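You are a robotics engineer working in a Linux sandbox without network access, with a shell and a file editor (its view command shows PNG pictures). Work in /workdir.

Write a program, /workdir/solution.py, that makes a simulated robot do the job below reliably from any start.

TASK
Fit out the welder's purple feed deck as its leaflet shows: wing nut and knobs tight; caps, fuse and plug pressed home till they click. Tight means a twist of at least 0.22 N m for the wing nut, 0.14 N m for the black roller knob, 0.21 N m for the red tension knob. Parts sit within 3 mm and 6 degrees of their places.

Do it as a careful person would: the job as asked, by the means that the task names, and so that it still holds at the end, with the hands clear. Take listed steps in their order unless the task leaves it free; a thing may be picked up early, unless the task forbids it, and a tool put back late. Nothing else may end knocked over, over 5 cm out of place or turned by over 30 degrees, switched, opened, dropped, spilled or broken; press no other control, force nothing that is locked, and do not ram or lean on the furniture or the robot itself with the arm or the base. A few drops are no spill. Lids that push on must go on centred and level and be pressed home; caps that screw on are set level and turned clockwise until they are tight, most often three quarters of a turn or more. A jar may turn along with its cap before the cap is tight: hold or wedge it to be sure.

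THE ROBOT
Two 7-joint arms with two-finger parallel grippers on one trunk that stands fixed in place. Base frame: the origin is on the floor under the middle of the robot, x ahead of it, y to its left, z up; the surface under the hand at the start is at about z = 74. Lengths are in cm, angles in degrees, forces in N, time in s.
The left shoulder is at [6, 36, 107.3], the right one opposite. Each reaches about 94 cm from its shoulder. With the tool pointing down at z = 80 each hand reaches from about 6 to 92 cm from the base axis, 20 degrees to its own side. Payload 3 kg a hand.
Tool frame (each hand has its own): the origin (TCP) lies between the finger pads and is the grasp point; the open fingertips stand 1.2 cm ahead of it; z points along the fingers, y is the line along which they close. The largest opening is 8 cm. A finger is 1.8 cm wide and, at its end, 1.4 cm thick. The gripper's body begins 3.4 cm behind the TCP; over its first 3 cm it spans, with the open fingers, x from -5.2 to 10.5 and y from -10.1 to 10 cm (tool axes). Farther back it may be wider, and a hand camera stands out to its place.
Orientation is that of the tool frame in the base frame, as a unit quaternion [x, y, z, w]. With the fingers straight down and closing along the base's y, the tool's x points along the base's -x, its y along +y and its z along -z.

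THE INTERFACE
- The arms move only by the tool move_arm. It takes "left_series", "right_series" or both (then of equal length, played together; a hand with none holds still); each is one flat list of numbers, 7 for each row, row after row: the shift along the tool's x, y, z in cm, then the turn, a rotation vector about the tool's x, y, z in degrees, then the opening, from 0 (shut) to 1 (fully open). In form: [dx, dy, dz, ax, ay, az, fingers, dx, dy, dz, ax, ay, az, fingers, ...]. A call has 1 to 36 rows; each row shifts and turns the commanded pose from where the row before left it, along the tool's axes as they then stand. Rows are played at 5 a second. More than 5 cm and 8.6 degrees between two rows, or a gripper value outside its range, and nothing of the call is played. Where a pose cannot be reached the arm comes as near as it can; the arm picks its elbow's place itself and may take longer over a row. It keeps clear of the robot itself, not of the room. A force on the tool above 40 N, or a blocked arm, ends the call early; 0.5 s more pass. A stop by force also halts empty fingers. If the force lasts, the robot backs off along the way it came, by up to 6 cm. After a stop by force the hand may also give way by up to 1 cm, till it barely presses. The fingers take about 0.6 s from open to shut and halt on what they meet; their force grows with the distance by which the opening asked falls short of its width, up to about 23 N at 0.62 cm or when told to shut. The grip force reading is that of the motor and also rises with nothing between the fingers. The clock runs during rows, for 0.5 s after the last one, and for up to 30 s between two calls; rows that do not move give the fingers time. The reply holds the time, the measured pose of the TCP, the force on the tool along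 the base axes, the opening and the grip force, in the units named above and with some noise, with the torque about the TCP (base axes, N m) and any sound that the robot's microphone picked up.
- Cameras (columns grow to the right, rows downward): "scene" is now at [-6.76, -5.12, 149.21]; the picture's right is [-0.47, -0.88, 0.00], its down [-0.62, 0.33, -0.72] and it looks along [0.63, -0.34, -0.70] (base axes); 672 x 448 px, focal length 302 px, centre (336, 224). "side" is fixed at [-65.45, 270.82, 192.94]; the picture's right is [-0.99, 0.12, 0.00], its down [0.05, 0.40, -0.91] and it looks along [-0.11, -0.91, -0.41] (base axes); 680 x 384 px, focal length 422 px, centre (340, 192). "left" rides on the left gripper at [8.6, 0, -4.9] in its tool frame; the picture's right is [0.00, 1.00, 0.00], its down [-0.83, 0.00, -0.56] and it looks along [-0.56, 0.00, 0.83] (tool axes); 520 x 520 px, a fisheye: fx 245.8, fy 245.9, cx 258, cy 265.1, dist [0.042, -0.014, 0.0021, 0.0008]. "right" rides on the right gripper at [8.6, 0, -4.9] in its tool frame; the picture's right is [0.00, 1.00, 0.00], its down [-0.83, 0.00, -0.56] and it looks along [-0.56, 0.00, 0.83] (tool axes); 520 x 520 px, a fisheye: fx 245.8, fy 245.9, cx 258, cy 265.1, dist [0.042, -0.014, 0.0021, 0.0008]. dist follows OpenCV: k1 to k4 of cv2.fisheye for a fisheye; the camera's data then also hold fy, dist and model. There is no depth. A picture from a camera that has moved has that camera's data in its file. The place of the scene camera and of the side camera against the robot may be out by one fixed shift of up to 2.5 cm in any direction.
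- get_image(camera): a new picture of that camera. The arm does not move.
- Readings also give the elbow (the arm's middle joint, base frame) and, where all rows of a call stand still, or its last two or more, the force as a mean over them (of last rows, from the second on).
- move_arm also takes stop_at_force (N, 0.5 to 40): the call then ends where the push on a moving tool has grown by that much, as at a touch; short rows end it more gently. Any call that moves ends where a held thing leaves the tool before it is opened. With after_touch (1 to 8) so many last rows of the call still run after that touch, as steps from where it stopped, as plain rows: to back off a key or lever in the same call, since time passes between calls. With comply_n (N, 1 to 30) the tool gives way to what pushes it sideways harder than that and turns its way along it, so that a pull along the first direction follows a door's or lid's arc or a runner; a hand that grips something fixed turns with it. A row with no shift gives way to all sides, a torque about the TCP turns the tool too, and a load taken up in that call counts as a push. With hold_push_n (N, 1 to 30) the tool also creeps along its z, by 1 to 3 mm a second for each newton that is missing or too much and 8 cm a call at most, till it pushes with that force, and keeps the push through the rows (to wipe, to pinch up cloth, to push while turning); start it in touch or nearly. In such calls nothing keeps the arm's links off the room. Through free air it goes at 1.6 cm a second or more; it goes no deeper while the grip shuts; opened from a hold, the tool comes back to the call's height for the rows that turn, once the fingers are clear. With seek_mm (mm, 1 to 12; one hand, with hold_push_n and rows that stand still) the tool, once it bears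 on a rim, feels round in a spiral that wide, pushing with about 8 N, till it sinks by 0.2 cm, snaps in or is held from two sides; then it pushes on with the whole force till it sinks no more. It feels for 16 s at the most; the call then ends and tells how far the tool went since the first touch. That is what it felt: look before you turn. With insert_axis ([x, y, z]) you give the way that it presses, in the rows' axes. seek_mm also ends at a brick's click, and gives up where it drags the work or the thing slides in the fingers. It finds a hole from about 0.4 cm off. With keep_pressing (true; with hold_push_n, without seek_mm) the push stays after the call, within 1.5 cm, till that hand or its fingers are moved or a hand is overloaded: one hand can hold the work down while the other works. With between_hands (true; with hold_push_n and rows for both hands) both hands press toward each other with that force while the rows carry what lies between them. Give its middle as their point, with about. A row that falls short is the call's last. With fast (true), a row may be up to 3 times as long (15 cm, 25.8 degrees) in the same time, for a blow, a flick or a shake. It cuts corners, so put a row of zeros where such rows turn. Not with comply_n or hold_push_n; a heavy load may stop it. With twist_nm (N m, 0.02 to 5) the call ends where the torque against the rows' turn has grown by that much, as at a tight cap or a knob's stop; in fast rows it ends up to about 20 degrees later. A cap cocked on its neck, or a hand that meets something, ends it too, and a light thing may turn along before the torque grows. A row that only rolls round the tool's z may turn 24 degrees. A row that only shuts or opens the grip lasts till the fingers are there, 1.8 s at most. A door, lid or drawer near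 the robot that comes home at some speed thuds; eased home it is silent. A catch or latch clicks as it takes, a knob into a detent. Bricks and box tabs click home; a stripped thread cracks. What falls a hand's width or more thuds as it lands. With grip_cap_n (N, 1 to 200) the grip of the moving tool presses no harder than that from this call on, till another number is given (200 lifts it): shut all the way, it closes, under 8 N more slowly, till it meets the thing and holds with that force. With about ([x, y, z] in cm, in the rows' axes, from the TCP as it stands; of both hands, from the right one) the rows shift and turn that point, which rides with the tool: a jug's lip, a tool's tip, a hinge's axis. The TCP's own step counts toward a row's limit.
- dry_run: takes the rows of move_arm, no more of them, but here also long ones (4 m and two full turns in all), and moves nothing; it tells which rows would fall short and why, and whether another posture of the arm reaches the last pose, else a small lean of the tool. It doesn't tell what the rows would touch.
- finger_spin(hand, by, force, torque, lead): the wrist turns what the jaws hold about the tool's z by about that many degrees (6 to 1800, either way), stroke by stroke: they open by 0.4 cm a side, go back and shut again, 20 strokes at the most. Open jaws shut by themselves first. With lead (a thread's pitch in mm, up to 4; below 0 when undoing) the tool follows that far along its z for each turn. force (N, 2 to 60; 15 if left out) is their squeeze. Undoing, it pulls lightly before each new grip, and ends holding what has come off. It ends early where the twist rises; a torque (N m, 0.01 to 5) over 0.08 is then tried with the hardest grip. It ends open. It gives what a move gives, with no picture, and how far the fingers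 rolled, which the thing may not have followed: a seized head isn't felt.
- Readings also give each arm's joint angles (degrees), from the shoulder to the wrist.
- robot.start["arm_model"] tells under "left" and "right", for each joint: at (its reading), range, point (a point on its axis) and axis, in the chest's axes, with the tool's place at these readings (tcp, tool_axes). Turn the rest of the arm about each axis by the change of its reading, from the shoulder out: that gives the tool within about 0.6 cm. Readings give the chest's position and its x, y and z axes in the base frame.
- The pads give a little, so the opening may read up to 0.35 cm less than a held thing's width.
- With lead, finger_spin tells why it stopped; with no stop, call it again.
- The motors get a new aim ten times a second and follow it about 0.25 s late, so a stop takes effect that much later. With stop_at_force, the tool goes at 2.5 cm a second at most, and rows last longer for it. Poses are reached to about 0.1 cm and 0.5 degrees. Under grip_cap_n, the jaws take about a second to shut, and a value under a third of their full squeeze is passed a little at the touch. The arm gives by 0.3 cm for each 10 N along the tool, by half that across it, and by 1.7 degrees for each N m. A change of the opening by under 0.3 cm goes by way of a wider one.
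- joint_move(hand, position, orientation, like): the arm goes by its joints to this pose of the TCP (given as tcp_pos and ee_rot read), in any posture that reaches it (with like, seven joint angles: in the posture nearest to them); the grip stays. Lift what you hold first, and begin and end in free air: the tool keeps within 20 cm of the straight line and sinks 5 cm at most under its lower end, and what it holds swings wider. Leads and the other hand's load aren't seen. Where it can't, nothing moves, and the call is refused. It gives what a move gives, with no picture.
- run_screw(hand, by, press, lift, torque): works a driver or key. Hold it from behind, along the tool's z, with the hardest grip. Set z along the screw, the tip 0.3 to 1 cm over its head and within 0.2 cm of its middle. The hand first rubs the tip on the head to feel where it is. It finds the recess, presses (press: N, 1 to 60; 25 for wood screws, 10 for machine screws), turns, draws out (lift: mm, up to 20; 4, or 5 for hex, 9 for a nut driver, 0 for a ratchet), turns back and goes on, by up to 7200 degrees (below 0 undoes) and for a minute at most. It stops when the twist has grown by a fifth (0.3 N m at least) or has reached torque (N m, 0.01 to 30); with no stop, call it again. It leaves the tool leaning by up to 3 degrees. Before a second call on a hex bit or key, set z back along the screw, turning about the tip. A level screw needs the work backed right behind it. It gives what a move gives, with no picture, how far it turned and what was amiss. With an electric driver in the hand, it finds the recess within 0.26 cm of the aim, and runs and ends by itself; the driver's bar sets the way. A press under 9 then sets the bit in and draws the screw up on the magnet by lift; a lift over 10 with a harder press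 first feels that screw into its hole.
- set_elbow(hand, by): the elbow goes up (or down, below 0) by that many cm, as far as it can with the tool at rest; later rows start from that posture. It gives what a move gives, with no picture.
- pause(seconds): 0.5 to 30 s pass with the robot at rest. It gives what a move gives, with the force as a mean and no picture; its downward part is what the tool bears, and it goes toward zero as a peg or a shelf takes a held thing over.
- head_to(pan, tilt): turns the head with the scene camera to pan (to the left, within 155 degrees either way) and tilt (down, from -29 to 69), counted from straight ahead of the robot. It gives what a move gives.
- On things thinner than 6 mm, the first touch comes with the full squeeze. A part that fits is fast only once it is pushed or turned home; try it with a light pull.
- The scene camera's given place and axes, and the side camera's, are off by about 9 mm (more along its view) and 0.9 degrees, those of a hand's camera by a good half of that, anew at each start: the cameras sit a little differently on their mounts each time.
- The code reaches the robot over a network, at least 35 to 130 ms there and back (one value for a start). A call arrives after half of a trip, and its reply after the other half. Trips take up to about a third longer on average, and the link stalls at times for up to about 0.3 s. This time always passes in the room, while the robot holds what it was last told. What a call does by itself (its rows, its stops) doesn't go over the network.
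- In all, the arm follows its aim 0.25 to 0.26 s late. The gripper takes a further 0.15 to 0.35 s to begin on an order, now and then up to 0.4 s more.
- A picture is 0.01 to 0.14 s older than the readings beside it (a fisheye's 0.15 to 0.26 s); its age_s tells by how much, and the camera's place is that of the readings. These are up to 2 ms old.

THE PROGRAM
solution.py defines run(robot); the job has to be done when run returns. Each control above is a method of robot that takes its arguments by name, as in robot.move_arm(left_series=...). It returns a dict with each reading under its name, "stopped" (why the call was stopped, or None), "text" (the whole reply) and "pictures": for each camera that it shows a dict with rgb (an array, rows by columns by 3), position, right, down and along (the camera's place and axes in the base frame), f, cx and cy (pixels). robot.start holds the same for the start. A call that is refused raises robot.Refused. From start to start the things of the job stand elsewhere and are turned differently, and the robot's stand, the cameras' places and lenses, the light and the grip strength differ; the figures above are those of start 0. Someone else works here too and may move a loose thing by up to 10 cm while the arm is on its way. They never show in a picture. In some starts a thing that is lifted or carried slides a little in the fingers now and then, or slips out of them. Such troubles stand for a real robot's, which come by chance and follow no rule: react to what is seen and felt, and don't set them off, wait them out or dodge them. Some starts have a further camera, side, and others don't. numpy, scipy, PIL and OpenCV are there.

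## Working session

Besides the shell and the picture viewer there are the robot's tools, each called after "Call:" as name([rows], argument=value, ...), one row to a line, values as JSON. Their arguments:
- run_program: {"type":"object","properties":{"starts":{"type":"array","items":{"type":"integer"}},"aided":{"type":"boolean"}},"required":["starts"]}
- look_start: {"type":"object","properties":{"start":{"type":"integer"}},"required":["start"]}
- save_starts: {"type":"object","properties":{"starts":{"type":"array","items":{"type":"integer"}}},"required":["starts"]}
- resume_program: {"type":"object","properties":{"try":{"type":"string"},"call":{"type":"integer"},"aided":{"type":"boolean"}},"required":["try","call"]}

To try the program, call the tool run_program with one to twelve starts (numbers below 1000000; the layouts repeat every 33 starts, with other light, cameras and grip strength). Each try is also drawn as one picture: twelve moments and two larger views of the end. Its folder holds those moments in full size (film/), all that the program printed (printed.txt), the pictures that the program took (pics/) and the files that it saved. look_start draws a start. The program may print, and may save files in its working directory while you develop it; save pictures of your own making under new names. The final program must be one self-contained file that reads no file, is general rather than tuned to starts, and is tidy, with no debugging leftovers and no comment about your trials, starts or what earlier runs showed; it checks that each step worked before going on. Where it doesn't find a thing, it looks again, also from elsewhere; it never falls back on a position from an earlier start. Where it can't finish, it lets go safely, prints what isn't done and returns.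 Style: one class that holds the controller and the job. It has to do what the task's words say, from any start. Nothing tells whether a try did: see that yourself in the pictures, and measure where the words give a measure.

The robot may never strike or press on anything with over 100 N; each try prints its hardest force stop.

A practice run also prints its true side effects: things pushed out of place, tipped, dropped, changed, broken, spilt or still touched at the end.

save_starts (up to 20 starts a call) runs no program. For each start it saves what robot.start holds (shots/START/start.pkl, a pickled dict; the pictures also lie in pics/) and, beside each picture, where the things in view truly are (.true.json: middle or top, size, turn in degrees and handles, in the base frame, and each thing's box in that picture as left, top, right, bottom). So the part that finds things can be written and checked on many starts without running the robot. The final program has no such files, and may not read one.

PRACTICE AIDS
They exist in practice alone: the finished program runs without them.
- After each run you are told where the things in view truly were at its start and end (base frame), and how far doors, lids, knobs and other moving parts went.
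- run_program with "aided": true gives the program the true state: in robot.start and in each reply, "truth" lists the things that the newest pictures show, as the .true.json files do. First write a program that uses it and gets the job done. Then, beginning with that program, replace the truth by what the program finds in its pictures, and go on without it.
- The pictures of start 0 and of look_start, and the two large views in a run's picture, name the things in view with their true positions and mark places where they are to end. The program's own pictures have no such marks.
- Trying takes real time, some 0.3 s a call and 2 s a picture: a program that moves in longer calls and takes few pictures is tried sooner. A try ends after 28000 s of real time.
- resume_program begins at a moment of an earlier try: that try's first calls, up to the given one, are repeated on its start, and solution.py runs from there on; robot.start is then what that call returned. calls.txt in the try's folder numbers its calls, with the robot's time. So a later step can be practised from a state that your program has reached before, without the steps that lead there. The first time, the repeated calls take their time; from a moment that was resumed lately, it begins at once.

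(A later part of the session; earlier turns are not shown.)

```bash
cd /workdir && cat src/40_vision.py src/49_class.py src/50_motion.py
```

```text
# ---- Seeing. ----

def make_view(picture, tool, opening, mount, offset=np.zeros(3)):
    nominal = shift(*picture["position"] + offset)
    nominal[:3, :3] = Rotation.from_matrix(np.array([picture[axis] for axis in ("right", "down", "along")]).T).as_matrix()
    lens = {"dist": picture["dist"], "focal": np.array([picture["f"], picture["fy"]]),
            "centre": np.array([picture["cx"], picture["cy"]])}
    rgb = np.ascontiguousarray(picture["rgb"])
    rows, columns = np.indices(rgb.shape[:2])
    inside = np.hypot(columns - lens["centre"][0], rows - lens["centre"][1]) < 268
    inside[:3] = inside[-3:] = inside[:, :3] = inside[:, -3:] = False
    jaws = [tool @ turn(z=angle) @ shift(y=opening / 2) for angle in (0, 180)]
    return {"rgb": rgb, "soft": cv2.GaussianBlur(rgb.astype(np.float32), (0, 0), 0.6), "lens": lens,
            "inside": inside.astype(np.float32), "nominal": nominal, "camera": nominal @ nudge(mount), "tool": tool,
            "covers": [(GRIPPER_SOLIDS, tool), *((FINGER_SOLIDS, jaw) for jaw in jaws)]}


def in_sight(view, points, covers=()):
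    """Which points lie in the picture and behind neither the hand nor one of the covers (solids, pose)."""
    seen = sample(view["inside"], project(view["lens"], view["camera"], points)) > 0.99
    for solids, pose in (*view["covers"], *covers):
        if seen.any():
            seen[seen] = ~hidden(solids, pose, view["camera"][:3, 3], points[seen], margin=0.0)
    return seen


def find_edges(view, points, tangents, reach):
    """For each point of a model's edge: its pixel, the edge's normal, how far off the picture has it, a weight."""
    pixels = project(view["lens"], view["camera"], points)
    along = unit(project(view["lens"], view["camera"], points + 0.01 * tangents) - pixels)
    normals = np.c_[along[:, 1], -along[:, 0]]
    step = 0.25 if reach < 5 else 0.5
    half = int(0.5 / step)
    offsets = np.arange(-reach - 1, reach + 1.01, step)
    line = pixels[:, None] + offsets[:, None] * normals[:, None]
    profile = sum(sample(view["soft"], line + k * along[:, None]) for k in (-1, 0, 1)) / 3
    slope = np.linalg.norm(profile[:, 2 * half:] - profile[:, :-2 * half], axis=2)
    offsets, inner = offsets[half:-half], slope[:, 1:-1]
    merit = np.sqrt(inner) * np.exp(-0.5 * (offsets[1:-1] / (0.6 * reach)) ** 2) \
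        * ((inner >= slope[:, :-2]) & (inner > slope[:, 2:]))
    best = merit.argmax(1) + 1
    before, peak, after = (slope[np.arange(len(best)), best + k] for k in (-1, 0, 1))
    found = offsets[best] + step * np.clip(0.5 * (before - after) / np.minimum(before - 2 * peak + after, -1e-6), -1, 1)
    return pixels, normals, found, np.minimum(peak / 20, 1) * ((merit.max(1) > 0) & (peak > 4))


def fit_edges(solids, pose, views, spread, reaches, covers=(), mount=None, axes=None):
    """Moves a thing till its edges lie on those of the pictures.

    spread tells how uncertain the pose is, along and about its own axes or those of the pose axes. With mount,
    the camera's seat on the hand is fitted too, in place. Returns the pose and the share of the edges that match.
    """
    axes = pose if axes is None else axes
    start, within, moved = pose, inverse(axes) @ pose, np.zeros(6)
    stiffness = 1 / np.square(np.r_[spread, [] if mount is None else [0.8] * 3 + [0.9] * 3] + 1e-6)
    steps = 1e-3 * np.eye(6)
    share = 0.0
    for reach in reaches:
        rates, misses, weights = [], [], []
        for view in views:
            edges = visible_edges(solids, pose, view["camera"][:3, 3])
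            edges = edges[in_sight(view, carry(pose, edges[:, :3]), covers)] if len(edges) else edges
            if len(edges) < 3:
                continue
            points = carry(pose, edges[:, :3])
            pixels, normals, miss, weight = find_edges(view, points, edges[:, 3:] @ pose[:3, :3].T, reach)
            trials = [(view["camera"], carry(axes @ nudge(moved + step) @ within, edges[:, :3])) for step in steps]
            if mount is not None:
                trials += [(view["nominal"] @ nudge(mount + step), points) for step in steps]
            rates.append(np.transpose([((project(view["lens"], *trial) - pixels) * normals).sum(1) / 1e-3
                                       for trial in trials]))
            misses.append(miss)
            weights.append(weight)
        if not rates:
            return start, 0.0
        rate, miss, weight = np.vstack(rates), np.concatenate(misses), np.concatenate(weights)
        so_far = moved if mount is None else np.r_[moved, mount]
        change = np.zeros(len(so_far))
        for _ in range(6):
            trust = weight / (1 + ((miss - rate @ change) / (0.25 * reach)) ** 2) / max(1.0, reach / 1.5) ** 2
            change = np.linalg.solve(rate.T @ (rate * trust[:, None]) + np.diag(stiffness),
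                                     rate.T @ (trust * miss) - stiffness * so_far)
        moved += change[:6]
        pose = axes @ nudge(moved) @ within
        if mount is not None:
            mount += change[6:]
            for view in views:
                view["camera"] = view["nominal"] @ nudge(mount)
        share = np.mean((np.abs(miss - rate @ change) < 0.8) & (weight > 0))
    return pose, share


def ground_grid(pose, length, width, cell):
    """Points of a patch in the pose's x-y plane; rows run along x, columns along y."""
    xs, ys = (np.arange(-size / 2, size / 2 + 1e-6, cell) for size in (length, width))
    return carry(pose, np.stack([*np.meshgrid(xs, ys, indexing="ij"), np.zeros((len(xs), len(ys)))], -1))


def unwarp(view, points, covers=()):
    """The colours at an array of points, and which of them are in sight."""
    seen = in_sight(view, points.reshape(-1, 3), covers).reshape(points.shape[:-1])
    return sample(view["soft"], project(view["lens"], view["camera"], points)), seen


def spot_deck(view):
    """The likeliest pose of the deck, by its pale top, dark plates and purple sides; and how well it fits."""
    cell, best = 0.5, (None, -1.0)
    patch = ground_grid(np.eye(4), 21, 33, cell)
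    flat = patch.reshape(-1, 3)
    top, dark = (clearance(solids, shift(z=-height), flat).reshape(patch.shape[:2]) < 0
                 for solids, height in ((DECK[:1], 2.0), (DECK[2:4], 4.6)))
    front = (patch[..., 0] < -8.3) & (np.abs(patch[..., 1]) < 14)
    pattern = np.dstack([np.where(dark, -1.0, np.where(top, 1.0, -0.3)), front * 2.0]).astype(np.float32)
    for yaw in range(-30, 31, 5):
        plane = shift(65, -20, TABLE + DECK_TOP + 0.4) @ turn(z=yaw)
        points = ground_grid(plane, 80, 110, cell)
        colours, seen = unwarp(view, points)
        logs = np.log(colours + 4)
        light = logs.mean(2)
        purple = np.minimum(logs[..., 0], logs[..., 2]) - logs[..., 1]
        image = np.dstack([light - np.median(light[seen]), 4 * np.clip(purple, 0, 0.4)]) * seen[..., None]
        scores = cv2.matchTemplate(image.astype(np.float32), pattern, cv2.TM_CCOEFF_NORMED)
        row, column = np.unravel_index(np.nan_to_num(scores).argmax(), scores.shape)
        if scores[row, column] > best[1]:
            middle = points[row + pattern.shape[0] // 2, column + pattern.shape[1] // 2]
            best = shift(*middle[:2], TABLE) @ turn(z=yaw), scores[row, column]
    return best


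def log_colours(colours):
    """Brightness and two measures of hue that do not change with it."""
    logs = np.log(np.asarray(colours, np.float32) + 4)
    return np.stack([logs.mean(-1), logs[..., 0] - logs[..., 1], logs[..., 1] - logs[..., 2]], -1)


def balance(views, deck):
    """The hue of the deck's pale top and of the table round it, as this camera shows them."""
    hues = []
    for patch in (ground_grid(deck @ shift(0, 6, DECK_TOP), 14, 12, 1.0), ground_grid(deck @ shift(-17, -8), 14, 44, 1.0)):
        found = [unwarp(view, patch, [(DECK[4:6], deck)]) for view in views]
        hues.append(np.median(log_colours(np.vstack([colours[seen] for colours, seen in found])), 0)[1:])
    return hues


def brownness(view, points, covers=()):
    """How much the picture looks like the table at these points (1; grey is 0), NaN out of sight."""
    colours, seen = unwarp(view, points, covers)
    white, brown = view["balance"]
    share = (log_colours(colours)[..., 1:] - white) @ (brown - white) / np.sum((brown - white) ** 2)
    return np.where(seen, np.clip(share, 0, 1), np.nan)


def known_mean(values, axis, least=1):
    """Mean of the values that are not NaN; NaN where fewer than least are."""
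    count = np.sum(~np.isnan(values), axis)
    return np.where(count >= least, np.nansum(values, axis) / np.maximum(count, 1), np.nan)


def table_edge(views, start, breadth):
    """How far along the x of the start pose the table ends; None if it is not seen to."""
    cell, length = 0.2, 60.0
    points = ground_grid(start @ shift(length / 2), length, breadth, cell)[:, ::5]
    brown = known_mean(np.array([brownness(view, points) for view in views]), 0)
    profile = known_mean(brown, 1, least=4)
    reach = int(2.0 / cell)
    drop = known_mean(np.array([profile[reach - k:len(profile) - reach - k] - profile[reach + k:len(profile) - reach + k]
                                for k in range(1, reach + 1)]), 0, least=reach)
    if not (drop > 0.3).any():
        return None
    return (np.nanargmax(drop) + reach) * cell


def spot_leaflets(views, deck):
    """Poses of the leaflets behind the deck, by the outline that their pale sheets have against the table."""
    across = np.linspace(-20, 20, 21)
    board = LEAFLET[0]["frame"]
    inner = [[0.8, y, 0] for y in across] + [[x, y, 0] for x in (1.5, 3, 4.5, 6, 7.5) for y in (-20.2, 20.2)]
    outer = [[-1.2, y, 0] for y in across] + [[x, y, 0] for x in (0, 1, 2, 3, 4) for y in (-22.6, 22.6)]
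    points = np.vstack([carry(board, inner), outer])
    cell = 1.0
    places = ground_grid(deck @ shift(24, 30), 24, 120, cell)
    maps = {}
    best = np.full(places.shape[:2], -1.0), np.zeros(places.shape[:2])
    for height in set(np.round(points[:, 2])):
        field = ground_grid(deck @ shift(24, 30, height), 44, 170, 0.5)
        maps[height] = known_mean(np.array([brownness(view, field, [(DECK[1:3], deck)]) for view in views]), 0).astype(np.float32)
    local = carry(inverse(deck), places)
    for yaw in range(-14, 15, 2):
        offsets = carry(turn(z=yaw), points)
        brown = np.array([sample(maps[round(z)], np.stack([local[..., 1] + y + 55, local[..., 0] + x - 2], -1) * 2)
                          for x, y, z in offsets])
        contrast = np.nan_to_num(brown[len(inner):] - brown[:len(inner)], nan=0.25)
        score = (contrast[:len(across)].mean(0) + contrast[len(across):].mean(0)) / 2
        best = np.maximum(score, best[0]), np.where(score > best[0], yaw, best[1])
    found = []
    for _ in range(2):
        row, column = np.unravel_index(best[0].argmax(), best[0].shape)
        found.append((deck @ shift(*local[row, column]) @ turn(z=best[1][row, column]), best[0][row, column]))
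        best[0][:, max(0, column - 40):column + 40] = -1
    return found


class Trouble(Exception):
    """A step did not work as planned."""


class FeedDeckFitter:
    """Controls the two arms and fits out the feed deck."""

    def __init__(self, robot):
        self.robot = robot
        self.state = robot.start
        chest = shift(*self.state["chest position"])
        chest[:3, :3] = Rotation.from_matrix(np.transpose(self.state["chest axes"])).as_matrix()
        self.chain = {hand: read_chain(self.state["arm_model"][hand], chest, SIDE[hand]) for hand in HANDS}
        self.offset = {hand: np.zeros(3) for hand in HANDS}
        self.aim = {hand: self.pose(hand) for hand in HANDS}
        self.opening = dict.fromkeys(HANDS, FULL_OPENING)
        self.mount = {hand: np.zeros(6) for hand in HANDS}
        self.hub = {"right": np.array([50.0, -25.0, 100.0]), "left": np.array([50.0, 20.0, 100.0])}
        self.held = dict.fromkeys(HANDS)
        self.things = {}
        self.last_seen = {}
        self.balance = dict.fromkeys(HANDS)
        self.parked = set()
        self.resting = {}
        for hand in HANDS:
            self.note_rest(hand)

    # ---- Readings and calls ----

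    def pose(self, hand):
        pose = shift(*self.state[hand + "_tcp_pos"] + self.offset[hand])
        pose[:3, :3] = Rotation.from_quat(self.state[hand + "_ee_rot"]).as_matrix()
        return pose

    def joints(self, hand):
        return np.array(self.state[hand + "_joint angles"], float)

    def width(self, hand):
        return self.state[hand + "_width"]

    def force(self, hand):
        return np.array(self.state.get(hand + "_mean force", self.state[hand + "_contact_force"]), float)

    def call(self, hand, control, /, **arguments):
        """Uses a control that leaves the hand's aim where the hand ends. Returns why it stopped."""
        self.state = getattr(self.robot, control)(**arguments)
        self.aim[hand] = self.pose(hand)
        return self.state["stopped"]

    def play(self, hand, poses, rest=0, **options):
        """Leads the hand's aim through the poses, a row for each. Returns why it stopped."""
        poses = list(poses)
        poses += [poses[-1] if poses else self.aim[hand]] * rest
        for first in range(0, len(poses), 36):
            aim, series = self.aim[hand], []
            for pose in poses[first:first + 36]:
                row = inverse(aim) @ pose
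                series += [*row[:3, 3], *rotation_vector(row), self.opening[hand] / FULL_OPENING]
                aim = pose
            stopped = self.call(hand, "move_arm", **{hand + "_series": [round(float(v), 5) for v in series]}, **options)
            if stopped:
                return stopped
            if "hold_push_n" not in options and gap(aim, self.aim[hand])[0] < 1.5:
                self.aim[hand] = aim
        return None

    def slide(self, hand, goal, step=2.0, rest=0, **options):
        return self.play(hand, way_poses(self.aim[hand], goal, step=step), rest, **options)

    def set_fingers(self, hand, opening, **options):
        self.opening[hand] = float(np.clip(opening, 0, FULL_OPENING))
        return self.play(hand, [], rest=3, **options)

    def settle(self, hand, goal, within=0.04):
        """Works off the play in the joints till the measured pose is the goal."""
        for _ in range(8):
            error = goal @ inverse(self.pose(hand))
            offset, twist = goal[:3, 3] - self.pose(hand)[:3, 3], rotation_vector(error)
            if np.linalg.norm(offset * [1, 1, 0.4]) < within and np.linalg.norm(twist) < 0.6:
                break
            aim = shift(*(self.aim[hand][:3, 3] + 0.7 * offset)) @ turn(*0.6 * twist) \
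                @ shift(*-self.aim[hand][:3, 3]) @ self.aim[hand]
            if self.slide(hand, aim):
                break

    # ---- Keeping clear of things ----

    def add_thing(self, name, solids, pose):
        corners = carry(pose, np.vstack([piece["corners"] for piece in solids]))
        self.things[name] = {"solids": solids, "pose": pose, "low": corners.min(0), "high": corners.max(0)}

    def slack(self, points, ignore=()):
        """Least room that the points (x, y, z, radius) have, up to 3 cm."""
        least = 3.0
        centres, radii = points[:, :3], points[:, 3]
        low, high = centres - radii[:, None] - least, centres + radii[:, None] + least
        lowest, highest = low.min(0), high.max(0)
        for name, thing in self.things.items():
            if name in ignore or (thing["low"] > highest).any() or (thing["high"] < lowest).any():
                continue
            near = ((low < thing["high"]) & (high > thing["low"])).all(1)
            if near.any():
                least = min(least, (clearance(thing["solids"], thing["pose"], centres[near]) - radii[near]).min())
        return least

    def hand_slack(self, pose, opening, ignore=(), load=None):
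        points = hand_points(opening)
        if load is not None:
            points = np.vstack([points, load])
        return self.slack(placed(pose, points), ignore)

    def arm_slack(self, hand, joints, pose):
        """Room between this arm and the things, and between it and the other arm at its rest."""
        arm = arm_points(self.chain[hand], joints)
        mine, theirs = np.vstack([arm, placed(pose, HAND_BALLS)]), self.resting[OTHER[hand]]
        apart = np.linalg.norm(mine[:, None, :3] - theirs[:, :3], axis=2) - mine[:, 3:] - theirs[:, 3]
        return min(self.slack(arm), apart.min() - 2.0)

    def note_rest(self, hand):
        self.resting[hand] = np.vstack([arm_points(self.chain[hand], self.joints(hand)), placed(self.pose(hand), HAND_BALLS)])

    def follow(self, hand, joints, poses):
        """The posture in which the arm ends when led through the poses; None if it would fail or touch."""
        for pose in poses:
            before, joints = joints, solve_joints(self.chain[hand], joints, pose)
            if joints is None or np.abs(joints - before).max() > 25 or self.arm_slack(hand, joints, pose) < 0:
                return None
        return joints

    def postures(self, hand, pose):
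        """Yields postures that reach the pose and keep clear, the plainest first."""
        chain, side = self.chain[hand], SIDE[hand]
        reach = pose[:3, 3] - 20 * pose[:3, 2] - chain["points"][0]
        if np.linalg.norm(reach) > REACH:
            return
        bearing = bearing_of(chain, pose)
        roll = wrap(side * (split_turn(pose)[1] - bearing) + 45) - 45
        far = np.hypot(*reach[:2])
        joints = np.array([-side * bearing, far - 40, 0, 215 - 1.7 * far, 0, 55, roll])
        for swivel in (0, 20, 40, 60, -20, -40):
            found = solve_joints(chain, joints, pose, -side * swivel, rounds=30)
            if found is not None:
                if self.arm_slack(hand, found, pose) >= 0:
                    yield found

    def can_repose(self, hand, start, end):
        """Whether the arm can go from one posture to another by its joints, with the tool staying near its place."""
        place = forward(self.chain[hand], start)[3][:3, 3]
        for share in np.linspace(0.1, 0.9, 5 + int(np.abs(end - start).max() / 15)):
            between = start + share * (end - start)
            tool = forward(self.chain[hand], between)[3]
            if tool[2, 3] < place[2] - 4 or np.linalg.norm(tool[:3, 3] - place) > 17 \
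                    or self.arm_slack(hand, between, tool) < -0.5 or self.room(hand, tool) < 1.2:
                return False
        return True

    def room(self, hand, pose):
        """Room of the hand as it is now, with what it holds, at this pose."""
        return self.hand_slack(pose, self.width(hand), load=self.load(hand))

    def ways(self, hand, start, goal):
        """Yields the corners before and after the leg on which the hand turns, the shortest way first."""
        def raised(pose, height):
            return shift(z=max(0.0, TABLE + height - pose[2, 3])) @ pose

        def at_hub(pose):
            return shift(*(self.hub[hand] - pose[:3, 3])) @ pose

        yield [start], [goal]
        for height in (9, 13, 18, 24):
            if TABLE + height > min(start[2, 3], goal[2, 3]):
                yield [start, raised(start, height)], [raised(goal, height), goal]
        for height in (0, 13, 20):
            yield [start, raised(start, height), at_hub(start)], [at_hub(goal), raised(goal, height), goal]

    def plan_way(self, hand, goal, then, refusals):
        """Rows that lead to the goal in a posture from which the arm can go on through the poses of then.

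        Returns the rows before a change of posture, that posture (or None) and the rows after it; or None.
        For each of the robot's refusals one change of posture is passed over.
        """
        def rows(corners, laps=0):
            legs = [way_poses(a, b, laps) for a, b in zip(corners, corners[1:]) if laps or max(gap(a, b)) > 0.01]
            return [pose for leg in legs for pose in leg + leg[-1:]]

        def free(poses):
            for a, b in zip(poses, poses[1:]):
                for pose in way_poses(a, b, step=1.5):
                    need = min(1.2, *(room + 0.15 * np.hypot(*(pose - end)[:2, 3]) - 0.1 for end, room in ends))
                    if self.room(hand, pose) < need:
                        return False
            return True

        chain, start, now = self.chain[hand], self.aim[hand], self.joints(hand)
        ends = [(pose, self.room(hand, pose)) for pose in (start, goal)]
        finals = [joints for joints in self.postures(hand, goal) if self.follow(hand, joints, then) is not None]
        if not finals or ends[1][1] < 0:
            return None
        swing = SIDE[hand] * (finals[0][6] - now[6]) + bearing_of(chain, goal) - bearing_of(chain, start)
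        laps = round((swing - wrap(split_turn(goal)[1] - split_turn(start)[1])) / 360)
        fallback = None
        for before, after in self.ways(hand, start, goal):
            first, second = rows(before), rows([before[-1], after[0]], laps) + rows(after)
            between = self.follow(hand, now, first) if free([start, *first, *second]) else None
            if between is None:
                continue
            direct = self.follow(hand, between, [*second, *then]) is not None
            for final in finals[:3]:
                wanted = self.follow(hand, final, [*second[::-1], before[-1]])
                if wanted is None:
                    continue
                if direct and np.linalg.norm(forward(chain, wanted)[1][3] - forward(chain, between)[1][3]) < 9:
                    return [], None, first + second
                if self.can_repose(hand, between, wanted):
                    refusals -= 1
                    if refusals < 0:
                        return first, wanted, second
                    break
            if direct and fallback is None:
                fallback = [], None, first + second
        return fallback

    def go(self, hand, goal, then=()):
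        """Takes the hand through free air to the goal. Returns False if there is no way."""
        self.park(OTHER[hand])
        return self.travel(hand, goal, then)

    def park(self, hand):
        """Takes the hand out of the other one's way."""
        if hand not in self.parked:
            if not any(self.travel(hand, tool_pose(place, yaw)) for place in PARKING[hand] for yaw in (0, -60 * SIDE[hand])):
                raise Trouble(f"the {hand} arm finds no way to its rest")
            self.parked.add(hand)
            self.note_rest(hand)

    def travel(self, hand, goal, then=()):
        for refusals in range(4):
            plan = self.plan_way(hand, goal, then, refusals)
            if plan is None:
                break
            self.parked.discard(hand)
            first, posture, second = plan
            stopped = self.play(hand, first)
            if posture is not None and not stopped:
                pose = shift(*-self.offset[hand]) @ self.aim[hand]
                try:
                    stopped = self.call(hand, "joint_move", hand=hand, position=pose[:3, 3].tolist(), like=posture.tolist(),
                                        orientation=Rotation.from_matrix(pose[:3, :3]).as_quat().tolist())
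                except self.robot.Refused:
                    self.note("REFUSED joint_move", self.joints(hand), posture)  #dev
                    continue
            stopped = stopped or self.play(hand, second)
            if stopped:
                raise Trouble(f"the {hand} arm was stopped on its way ({stopped})")
            return True
        return False
```

```bash
cd /workdir && cat src/55_looking.py src/60_handling.py src/65_fitting.py
```

```text
    # ---- Looking ----

    def look(self, hand):
        self.play(hand, [], rest=1)
        return self.see(hand, self.robot.get_image(camera=hand)["pictures"][hand])

    def see(self, hand, picture):
        view = make_view(picture, self.pose(hand), self.width(hand), self.mount[hand], self.offset[hand])
        view["balance"] = self.balance[hand]
        self.note(view=view, hand=hand)
        return view

    def covers(self, point, but=(), reach=25.0):
        """The things near a point, which may hide it."""
        return [(thing["solids"], thing["pose"]) for name, thing in self.things.items()
                if name not in (*but, "table", "wall", "unseen") and
                np.linalg.norm(np.clip(point, thing["low"], thing["high"]) - point) < reach]

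    def look_at(self, hand, point, distance, but=(), yaw=0.0, steep=90.0, unlike=()):
        """A picture of a point, as nearly as may be with that yaw and that steep; None if the hand finds
        no place for one. It keeps away from the places of the pictures in unlike."""
        seen_at = CAMERA + distance * unit([-0.2, 0, 1])
        covers, options = self.covers(point, but), []
        for turned, lean in itertools.product(range(0, 360, 30), range(-48, 49, 12)):
            tool = facing(point, seen_at, yaw + turned, lean)
            eye = carry(tool, CAMERA)
            toward = unit(eye - point)
            cost = abs(np.degrees(np.arcsin(toward[2])) - steep) + abs(wrap(turned)) / 6 + sum(
                100 * max(0.0, 0.6 - np.linalg.norm(toward - unit(view["camera"][:3, 3] - point))) for view in unlike)
            options.append((cost, tool, eye))
        for _, tool, eye in sorted(options, key=lambda option: option[0])[:70]:
            if self.room(hand, tool) > 1.5 and not any(hidden(*cover, eye, point[None])[0] for cover in covers) \
                    and self.go(hand, tool):
                return self.look(hand)
        return None

    # ---- Getting to know the table ----

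    def find_deck(self):
        """Places the deck roughly. Returns a first picture from each hand."""
        views = {hand: self.see(hand, self.robot.start["pictures"][hand]) for hand in HANDS}
        self.add_thing("table", [solid(rectangle(110, 300), -5, 0, drawn="")], shift(75, 0, TABLE))
        self.add_thing("unseen", [solid(rectangle(110, 300), 0, 17, drawn="")], shift(75, 0, TABLE))
        for position in (None, (45, 15, 112), (55, 25, 108), (38, 30, 112)):
            if position is not None:
                for hand in HANDS:
                    if self.go(hand, tool_pose(np.multiply(position, [1, SIDE[hand], 1]))):
                        views[hand] = self.look(hand)
            for view in views.values():
                deck, score = spot_deck(view)
                deck, share = fit_edges(DECK, deck, [view], [2, 2, 0.5, 0.5, 0.5, 5], (10, 6, 4, 3, 2, 2))
                self.note("deck", score, share)
                if score > 0.45 and share > 0.55:
                    self.add_thing("deck", DECK, shift(*deck[:2, 3], TABLE) @ turn(z=yaw_of(deck)))
                    return views
        raise Trouble("the feed deck is not to be seen")

    def on_deck(self, *position):
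        return self.things["deck"]["pose"] @ shift(*position)

    def map_room(self, views, margin):
        """Notes the wall at the table's right edge and the leaflets behind the deck."""
        deck = self.on_deck()
        start = deck @ turn(z=-90) @ shift(20, -5)
        edge = table_edge(views, start, 50)
        if edge is not None:
            self.add_thing("wall", [solid(rectangle(20, 300, 10), -TABLE, 150, drawn="")], start @ shift(edge + 0.5 - margin))
        for index, (pose, score) in enumerate(spot_leaflets(views, deck)):
            self.things.pop(f"leaflet {index}", None)
            if score > 0.45:
                if not margin:
                    pose = fit_edges(LEAFLET, pose, views, [1, 1, 0, 0, 0, 2], (6, 4, 3, 2), [(DECK, deck)])[0]
                self.add_thing(f"leaflet {index}", LEAFLET, pose @ shift(-margin))
            self.note("leaflet", pose[:2, 3] - deck[:2, 3], yaw_of(pose), score, "edge", edge)

    def calibrate(self, hand, views, shots):
        """Fits the camera's seat on the hand to pictures of the deck from all sides. The right hand's pictures
        place the deck; the left arm's readings are then shifted to agree with them."""
        deck, share = self.on_deck(), 0.0
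        for shot in (None, *shots):
            if shot is not None:
                place, yaw, lean = shot
                tool = self.on_deck() @ tool_pose(place, yaw, lean)
                inward = unit((self.chain[hand]["points"][0] - tool[:3, 3]) * [1, 1, 0])
                if not any(self.go(hand, shift(*(back * inward + 0.4 * back * UP)) @ tool) for back in range(0, 21, 4)):
                    continue
                views.append(self.look(hand))
            reaches = (14, 10, 6, 4, 3, 2) if len(views) < 4 else (6, 4, 3, 2, 1.5)
            start, spread = (deck, [1.5, 1.5, 0.02, 0, 0, 2]) if hand == "right" else (self.on_deck(), [0.1, 0.1, 0.02, 0, 0, 0])
            deck, share = fit_edges(DECK, shift(*start[:2, 3], TABLE) @ turn(z=yaw_of(start)), views, spread, reaches,
                                    mount=self.mount[hand])
            if hand == "right":
                self.add_thing("deck", DECK, deck)
            self.note("mount", hand, self.mount[hand], deck[:3, 3], yaw_of(deck), share)
        if share < 0.55 or len(views) < 4:
            raise Trouble(f"the {hand} camera's pictures do not fit the deck")
        self.offset[hand] = (self.on_deck() - deck)[:3, 3]
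        self.aim[hand] = shift(*self.offset[hand]) @ self.aim[hand]
        for view in views:
            view["camera"] = shift(*self.offset[hand]) @ view["camera"]
        self.balance[hand] = balance(views, self.on_deck())
        for view in views:
            view["balance"] = self.balance[hand]

    def survey(self):
        """Calibrates both cameras and takes pictures of the whole work place."""
        first = self.find_deck()
        for view in first.values():
            view["balance"] = balance([view], self.on_deck())
        self.map_room(list(first.values()), margin=2.0)
        self.add_thing("unseen", [solid(rectangle(110, 300), 0, 10.6, drawn="")], shift(75, 0, TABLE))
        self.hub = {hand: self.on_deck(-14, 16 + 20 * SIDE[hand], 25)[:3, 3] for hand in HANDS}
        views = []
        for hand, shots, spots in (
                ("left", [((0, 6, 19), yaw, 0) for yaw in (-90, 0, 90, 180)] + [((0, 5, 18), -40, 30)],
                 [(-20, 24), (-4, 27), (15, 26)]),
                ("right", [((0, 0, 19), 0, 20), *(((-1, -6, 14), yaw, 0) for yaw in (-90, 0, 90, 180))],
                 [(-21, 0), (-20, -25), (2, -27), (23, -27), (15, -9), (15, 7)]))[::-1]:
            taken = [first[hand]]
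            self.calibrate(hand, taken, shots)
            for spot in spots:
                taken.append(self.look_at(hand, self.on_deck(*spot, 0.5)[:3, 3], 23))
            views += [view for view in taken if view is not None]
        self.map_room(views, margin=0.0)
        return views

    # ---- Choosing how to hold a part ----

    def load(self, hand):
        """Points, in the tool's frame, of what the hand holds."""
        if self.held[hand] is None:
            return None
        points = carry(self.held[hand]["seat"], PARTS[self.held[hand]["name"]]["corners"])
        return np.c_[points, np.full(len(points), 0.05)]

    def in_reach(self, hand, pose):
        return next(self.postures(hand, pose), None) is not None

    def grasp_options(self, name, ranges):
        """Ways to take the part where it stands, the plainest first. With a skew or roll the fingers turn it as they shut."""
        spec, pose = PARTS[name], self.things[name]["pose"]
        step, leans, asides, skews, rolls = ranges
        floor, options = self.things[name]["low"][2] + 0.08, {}
        for (rank, hold), spin in itertools.product(enumerate(spec["grips"]), np.arange(0, 360, spec["period"] or step)):
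            frame = pose @ turn(z=spin) @ hold["frame"]
            if abs(frame[2, 1]) > 0.2 or name == "spool" and frame[2, 0] < 0.85:
                continue
            middle, deep = frame[:3, 3], frame[2, 3] - 0.7
            for tips, flip, lean, aside, skew, roll in itertools.product(
                    {deep, max(deep, floor)}, (-90, 90), leans, asides, skews if hold["length"] else (0,), rolls):
                yaw, (slant, askew, aslope) = yaw_of(frame @ turn(z=90)) + flip, np.radians(np.abs([lean, skew, roll]))
                height = tips + FINGERTIP * np.cos(slant) + 0.9 * np.sin(slant) - middle[2]
                within = tool_pose((aside, 0, height), 0, lean)
                tool = shift(*middle) @ turn(z=yaw + skew) @ turn(x=roll) @ within
                span = hold["width"] * np.cos(askew) + hold["length"] * np.sin(askew) + 2.0 * np.sin(aslope)
                options.setdefault((*np.round(tool[:3].ravel(), 2), rank), {
                    "name": name, "tool": shift(z=(span / 2 + 1.0) * np.sin(aslope) * (deep < floor + 1)) @ tool,
                    "seat": inverse(shift(*middle) @ turn(z=yaw) @ within) @ pose, "width": hold["width"], "span": span,
                    "lean": lean, "turns": bool(skew or roll), "plain": not (lean or aside or skew or roll or rank),
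                    "cost": abs(lean) + 3 * (lean > 0) + 14 * abs(aside) + 2 * abs(skew) + 3 * abs(roll) + abs(wrap(yaw)) / 30
                    + 25 * rank * (spec["period"] != 90) + 15 * (tips > deep + 0.2) + 40 * (1 - frame[2, 0]) * (name == "spool")})
        return sorted(options.values(), key=lambda option: option["cost"])

    def can_take(self, hand, grasp):
        """Whether the hand gets round the part and away with it; notes the opening that it needs."""
        tool, part_itself = grasp["tool"], (grasp["name"],)
        if self.held[hand] or np.linalg.norm(tool[:3, 3] - 20 * tool[:3, 2] - self.chain[hand]["points"][0]) > REACH:
            return False
        way = [shift(z=height) @ tool for height in (0, 1, 2.5, HOVER)]
        for spare, need in ((1.2, 0.4), (0.6, 0.15)):
            grasp["opening"], grasp["tight"] = grasp["span"] + spare, need < 0.4
            if all(self.hand_slack(shift(z=need) @ pose, grasp["opening"], part_itself) >= need and
                   self.hand_slack(pose, grasp["opening"]) >= 0 for pose in way):
                return self.hand_slack(tool, grasp["span"] + 0.3, part_itself if grasp["turns"] else ()) >= 0 \
                    and self.in_reach(hand, tool) and self.in_reach(hand, way[-1])
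        return False

    def seatings(self, hand, grasp):
        """Yields ways to bring the held part to its place, the lowest and roomiest first: its pose when seated,
        the tool's, and how far above that the fingers have to let go."""
        spec, screwed = PARTS[grasp["name"]], PARTS[grasp["name"]]["fixing"] == "screw"
        level = grasp["name"] == "spool"
        opening, backs = (FULL_OPENING, (0, WITHDRAWAL / 2, WITHDRAWAL)) if level else (grasp["width"] + 0.5, (0,))
        found = []
        for yaw, over in itertools.product(range(0, 360, 15 if screwed else spec["period"] or 15),
                                           (np.eye(4), shift(z=spec["height"]) @ turn(y=180))[:1 + spec["two_sided"]]):
            target = self.on_deck() @ spec["seat"] @ turn(z=yaw) @ over
            tool = target @ inverse(grasp["seat"])
            if tool[2, 2] > (0.1 if level else -0.99 if screwed else -0.4):
                continue
            short, room = spec["travel"] + 0.4, 0.0
            for lower in np.r_[np.arange(spec["travel"] + 0.2, 0.05, -0.25), 0.0]:
                slack = min(self.hand_slack(shift(z=lower) @ tool @ shift(z=-back), opening, (grasp["name"],)) for back in backs)
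                if slack < 0.06 + 0.2 * level:
                    break
                short, room = lower, slack
            if short <= (0 if screwed else spec["travel"] - 0.5):
                found.append({"target": target, "tool": tool, "short": short, "cost": 4 * short - 3 * min(room, 0.6)
                              + abs(wrap(split_turn(tool)[1] - 10 - screwed * STROKE / 2)) / 60})
        for seating in sorted(found, key=lambda seating: seating["cost"]):
            if self.in_reach(hand, shift(z=seating["short"]) @ seating["tool"]):
                yield seating

    def righting(self, grasp):
        """The tool's pose over the origin that sets the held part down as upright as the table allows,
        and the tilt that is left."""
        spec, points = PARTS[grasp["name"]], hand_points(grasp["width"] + 0.7)
        best = None, 180.0
        for lean in sorted(grasp["lean"] + np.arange(-120, 121, 2.5), key=abs):
            tool = tool_pose((0, 0, 0), 0, lean)
            pose = tool @ grasp["seat"]
            if abs(lean) < 65 and off_upright(spec, pose) < best[1] - 1:
                tool = shift(*-pose[:2, 3], -carry(pose, spec["corners"])[:, 2].min()) @ tool
                if (carry(tool, points[:, :3])[:, 2] > points[:, 3] - 0.01).all():
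                    best = tool, off_upright(spec, pose)
        return best

    def direct_grasp(self, name):
        """The best grasp from which the part goes straight onto the deck; None if there is none."""
        best = None
        for hand, grasp in itertools.product(HANDS, self.grasp_options(name, GRASP_RANGES[0])):
            cost = grasp["cost"] + 40 * (hand == "left") * (name != "spool")
            if best and cost > best["cost"] or PARTS[name]["fixing"] == "screw" and not grasp["plain"]:
                continue
            seating = next(self.seatings(hand, grasp), None) if self.can_take(hand, grasp) else None
            if seating is not None:
                cost += 8 * grasp["tight"] + 10 * min(seating["short"], 1.0) + seating["short"]
                if best is None or cost < best["cost"]:
                    best = dict(grasp, hand=hand, cost=cost)
        return best

    def any_grasp(self, name):
        """A grasp that gets the part away from where it is, and rights it as far as may be; or None."""
        for ranges in GRASP_RANGES:
            options = self.grasp_options(name, ranges)
            if off_upright(PARTS[name], self.things[name]["pose"]) > 10:
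                options.sort(key=lambda grasp: grasp["cost"] + 3 * self.righting(grasp)[1])
            for grasp, hand in itertools.product(options, HANDS):
                if self.can_take(hand, grasp):
                    return dict(grasp, hand=hand)
        return None

    # ---- Taking and setting down ----

    def held_pose(self, hand):
        return self.pose(hand) @ self.held[hand]["seat"]

    def move_by(self, hand, offset, step=1.0, rest=0, **options):
        return self.slide(hand, shift(*offset) @ self.aim[hand], step, rest, **options)

    def feel(self, hand, way, force=3.0):
        """Moves slowly along the way till the hand meets something. Returns whether it did."""
        return bool(self.move_by(hand, way, step=0.13, stop_at_force=force))

    def refit(self, name, views, spread=0.4):
        """Corrects the place of a resting part by pictures of it. Returns the share of its edges that match."""
        spec, pose = PARTS[name], self.things[name]["pose"]
        middle = carry(pose, spec["middle"])
        turns = 8 * bool(spec["period"] or 10 < tilt_of(pose) < 170)
        pose, share = fit_edges(spec["solids"], pose, views, [spread, spread, 0, 0, 0, turns], (8, 5, 3, 2, 1.5),
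                                self.covers(middle, but=(name,)), axes=shift(*middle))
        self.note("refit", name, (inverse(self.on_deck()) @ pose)[:3, 3], "moved", gap(pose, self.things[name]["pose"])[0], "yaw", yaw_of(pose), "share", share, "true", self.true(name))  #dev
        self.add_thing(name, spec["solids"], pose)
        return share

    def take(self, grasp):
        """Picks a part up, after a close look at it."""
        hand, name = grasp["hand"], grasp["name"]
        expected = self.things[name]["pose"]
        self.note("TAKE", name, hand, "lean", grasp["lean"], "yaw", split_turn(grasp["tool"])[1], "opening", grasp["opening"], "turns", grasp["turns"])  #dev
        self.set_fingers(hand, grasp["opening"])
        if not self.go(hand, shift(z=HOVER) @ grasp["tool"], [grasp["tool"]]):
            raise Trouble(f"the {hand} hand finds no way to the {name}")
        if self.refit(name, [self.look(hand)]) < 0.45:
            self.lose(name)
            raise Trouble(f"the {name} is not where it was")
        tool = self.things[name]["pose"] @ inverse(expected) @ grasp["tool"]
        if self.hand_slack(tool, grasp["opening"]) < -0.1:
            raise Trouble(f"the {name} has to be taken in another way")
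        self.settle(hand, shift(z=HOVER) @ tool, within=0.08)
        if self.move_by(hand, -HOVER * UP, step=0.25, stop_at_force=4):
            self.tell(hand, "blocked")  #dev
            raise Trouble(f"the fingers met something on their way round the {name}")
        self.settle(hand, tool, within=0.06)
        missed = (inverse(self.pose(hand)) @ tool)[:3, 3] * [1, 0, 1]
        self.set_fingers(hand, 0.0)
        self.tell(hand, "shut", missed)  #dev
        if self.width(hand) < 0.3 or abs(self.width(hand) + 0.12 - grasp["width"]) > (1.5 if grasp["turns"] else 0.3):
            raise Trouble(f"the fingers did not close on the {name}")
        seat = shift(*missed) @ grasp["seat"]
        self.held[hand] = held = dict(grasp, seat=seat, seen=seat, width=self.width(hand) + 0.1)
        del self.things[name]
        held["seen"] = self.seen_in_hand(hand, self.look(hand), [0.3 if grasp["turns"] else 0.05, 0.05, 0.05, 0, 0, 0])
        if gap(held["seen"], seat)[0] > 0.12:
            held["seat"] = held["seen"]
        self.move_by(hand, LIFT * UP)
        self.confirm_hold(hand)

    def confirm_hold(self, hand):
        if self.width(hand) < 0.5 * self.held[hand]["width"]:
            raise Trouble(f"the {self.held[hand]['name']} slipped out of the fingers")

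    def seen_in_hand(self, hand, view, spread):
        """The held part's pose in the tool's frame that fits the picture. The spread counts along level axes,
        y being the line of the fingers; for a hand that lies on its side, along its own."""
        held, axes = self.held[hand], view["tool"]
        if abs(axes[2, 1]) < 0.7:
            axes = shift(*axes[:3, 3]) @ turn(z=np.degrees(np.arctan2(-axes[0, 1], axes[1, 1])))
        pose, share = fit_edges(PARTS[held["name"]]["solids"], view["tool"] @ held["seen"], [view], spread,
                                (10, 6, 4, 3, 2, 1.5), axes=axes)
        seen = inverse(view["tool"]) @ pose
        self.note("hold", held["name"], "moved", seen[:3, 3] - held["seen"][:3, 3], rotation_vector(seen @ inverse(held["seen"])), "share", share, "true-held", self.true_miss(held["name"], view["tool"] @ held["seat"]))  #dev
        return seen if share > 0.35 else held["seen"]

    def check_hold(self, hand, view):
        """Notes how the part has slid in the fingers since it was last seen there."""
        held = self.held[hand]
        self.confirm_hold(hand)
        if held["name"] == "spool":
            held["seat"] = held["seen"] = self.seen_in_hand(hand, view, [0.3, 0.1, 0.3, 1, 0, 1])
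            return
        seen = self.seen_in_hand(hand, view, [0.01, 0.01, 0.4, 0.2, 0.7, 2 * bool(PARTS[held["name"]]["period"])])
        slid, turned = gap(seen, held["seen"])
        if slid > 0.07 or turned > 2 or held["name"] == "pressure arm":
            held["seat"], held["seen"] = seen @ inverse(held["seen"]) @ held["seat"], seen

    def let_go(self, hand, pose):
        """Opens the fingers, notes the part as resting at the pose, and takes the hand away from it."""
        name = self.held[hand]["name"]
        level = abs(self.aim[hand][2, 2]) < 0.3
        self.set_fingers(hand, FULL_OPENING if level else self.width(hand) + 0.6)
        self.held[hand] = None
        self.add_thing(name, PARTS[name]["solids"], pose)
        if level:
            self.move_by(hand, -WITHDRAWAL * self.aim[hand][:3, 2], step=0.3, stop_at_force=18)
        self.move_by(hand, (HOVER + 2 * level) * UP, step=0.7)

    def lose(self, name):
        self.last_seen[name] = self.things.pop(name)["pose"][:3, 3]

    # ---- Fitting a part ----

    def insert(self, hand):
        """Brings the held part onto its post or into its socket. Returns the pose that it has when it is home."""
        held = self.held[hand]
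        name, spec = held["name"], PARTS[held["name"]]
        screwed = spec["fixing"] == "screw"

        def tool_at(height):
            return shift(z=height) @ seating["target"] @ inverse(held["seat"])

        def height():
            return self.pose(hand)[2, 3] - tool_at(0)[2, 3]

        for seating in itertools.islice(self.seatings(hand, held), 8):
            stroke = [tool_at(0) @ turn(z=angle) for angle in range(0, STROKE + 1, 15) if screwed]
            if self.go(hand, tool_at(spec["travel"] + 1.5 + 1.5 * (name == "spool")), [tool_at(seating["short"]), *stroke]):
                break
        else:
            raise Trouble(f"the {hand} hand finds no way to the place of the {name}")
        self.note("seating", seating["short"], split_turn(seating["tool"])[1])  #dev
        view = self.look(hand)
        self.check_hold(hand, view)
        self.deck_check(view, hand)  #dev
        self.slide(hand, tool_at(spec["travel"] + 0.35), step=0.5)
        self.settle(hand, tool_at(spec["travel"] + 0.35), within=0.025)
        self.confirm_hold(hand)
        self.tell(hand, "over", (inverse(seating["target"]) @ self.held_pose(hand))[:3, 3])  #dev
        touched = self.feel(hand, -UP * (spec["travel"] + 0.35 - (seating["short"] or -0.5)))
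        self.tell(hand, "down", touched, "height", height(), "of", spec["travel"])  #dev
        if touched and not screwed and height() > spec["travel"] - 0.3:
            self.play(hand, [], rest=5, hold_push_n=2, seek_mm=2.5, insert_axis=(-self.aim[hand][2, :3]).tolist())
            self.tell(hand, "SEEK", "height", height(), (inverse(seating["target"]) @ self.held_pose(hand))[:3, 3])  #dev
            if height() < seating["short"] > 0:
                self.move_by(hand, (seating["short"] - height()) * UP)
        return seating["target"]
```

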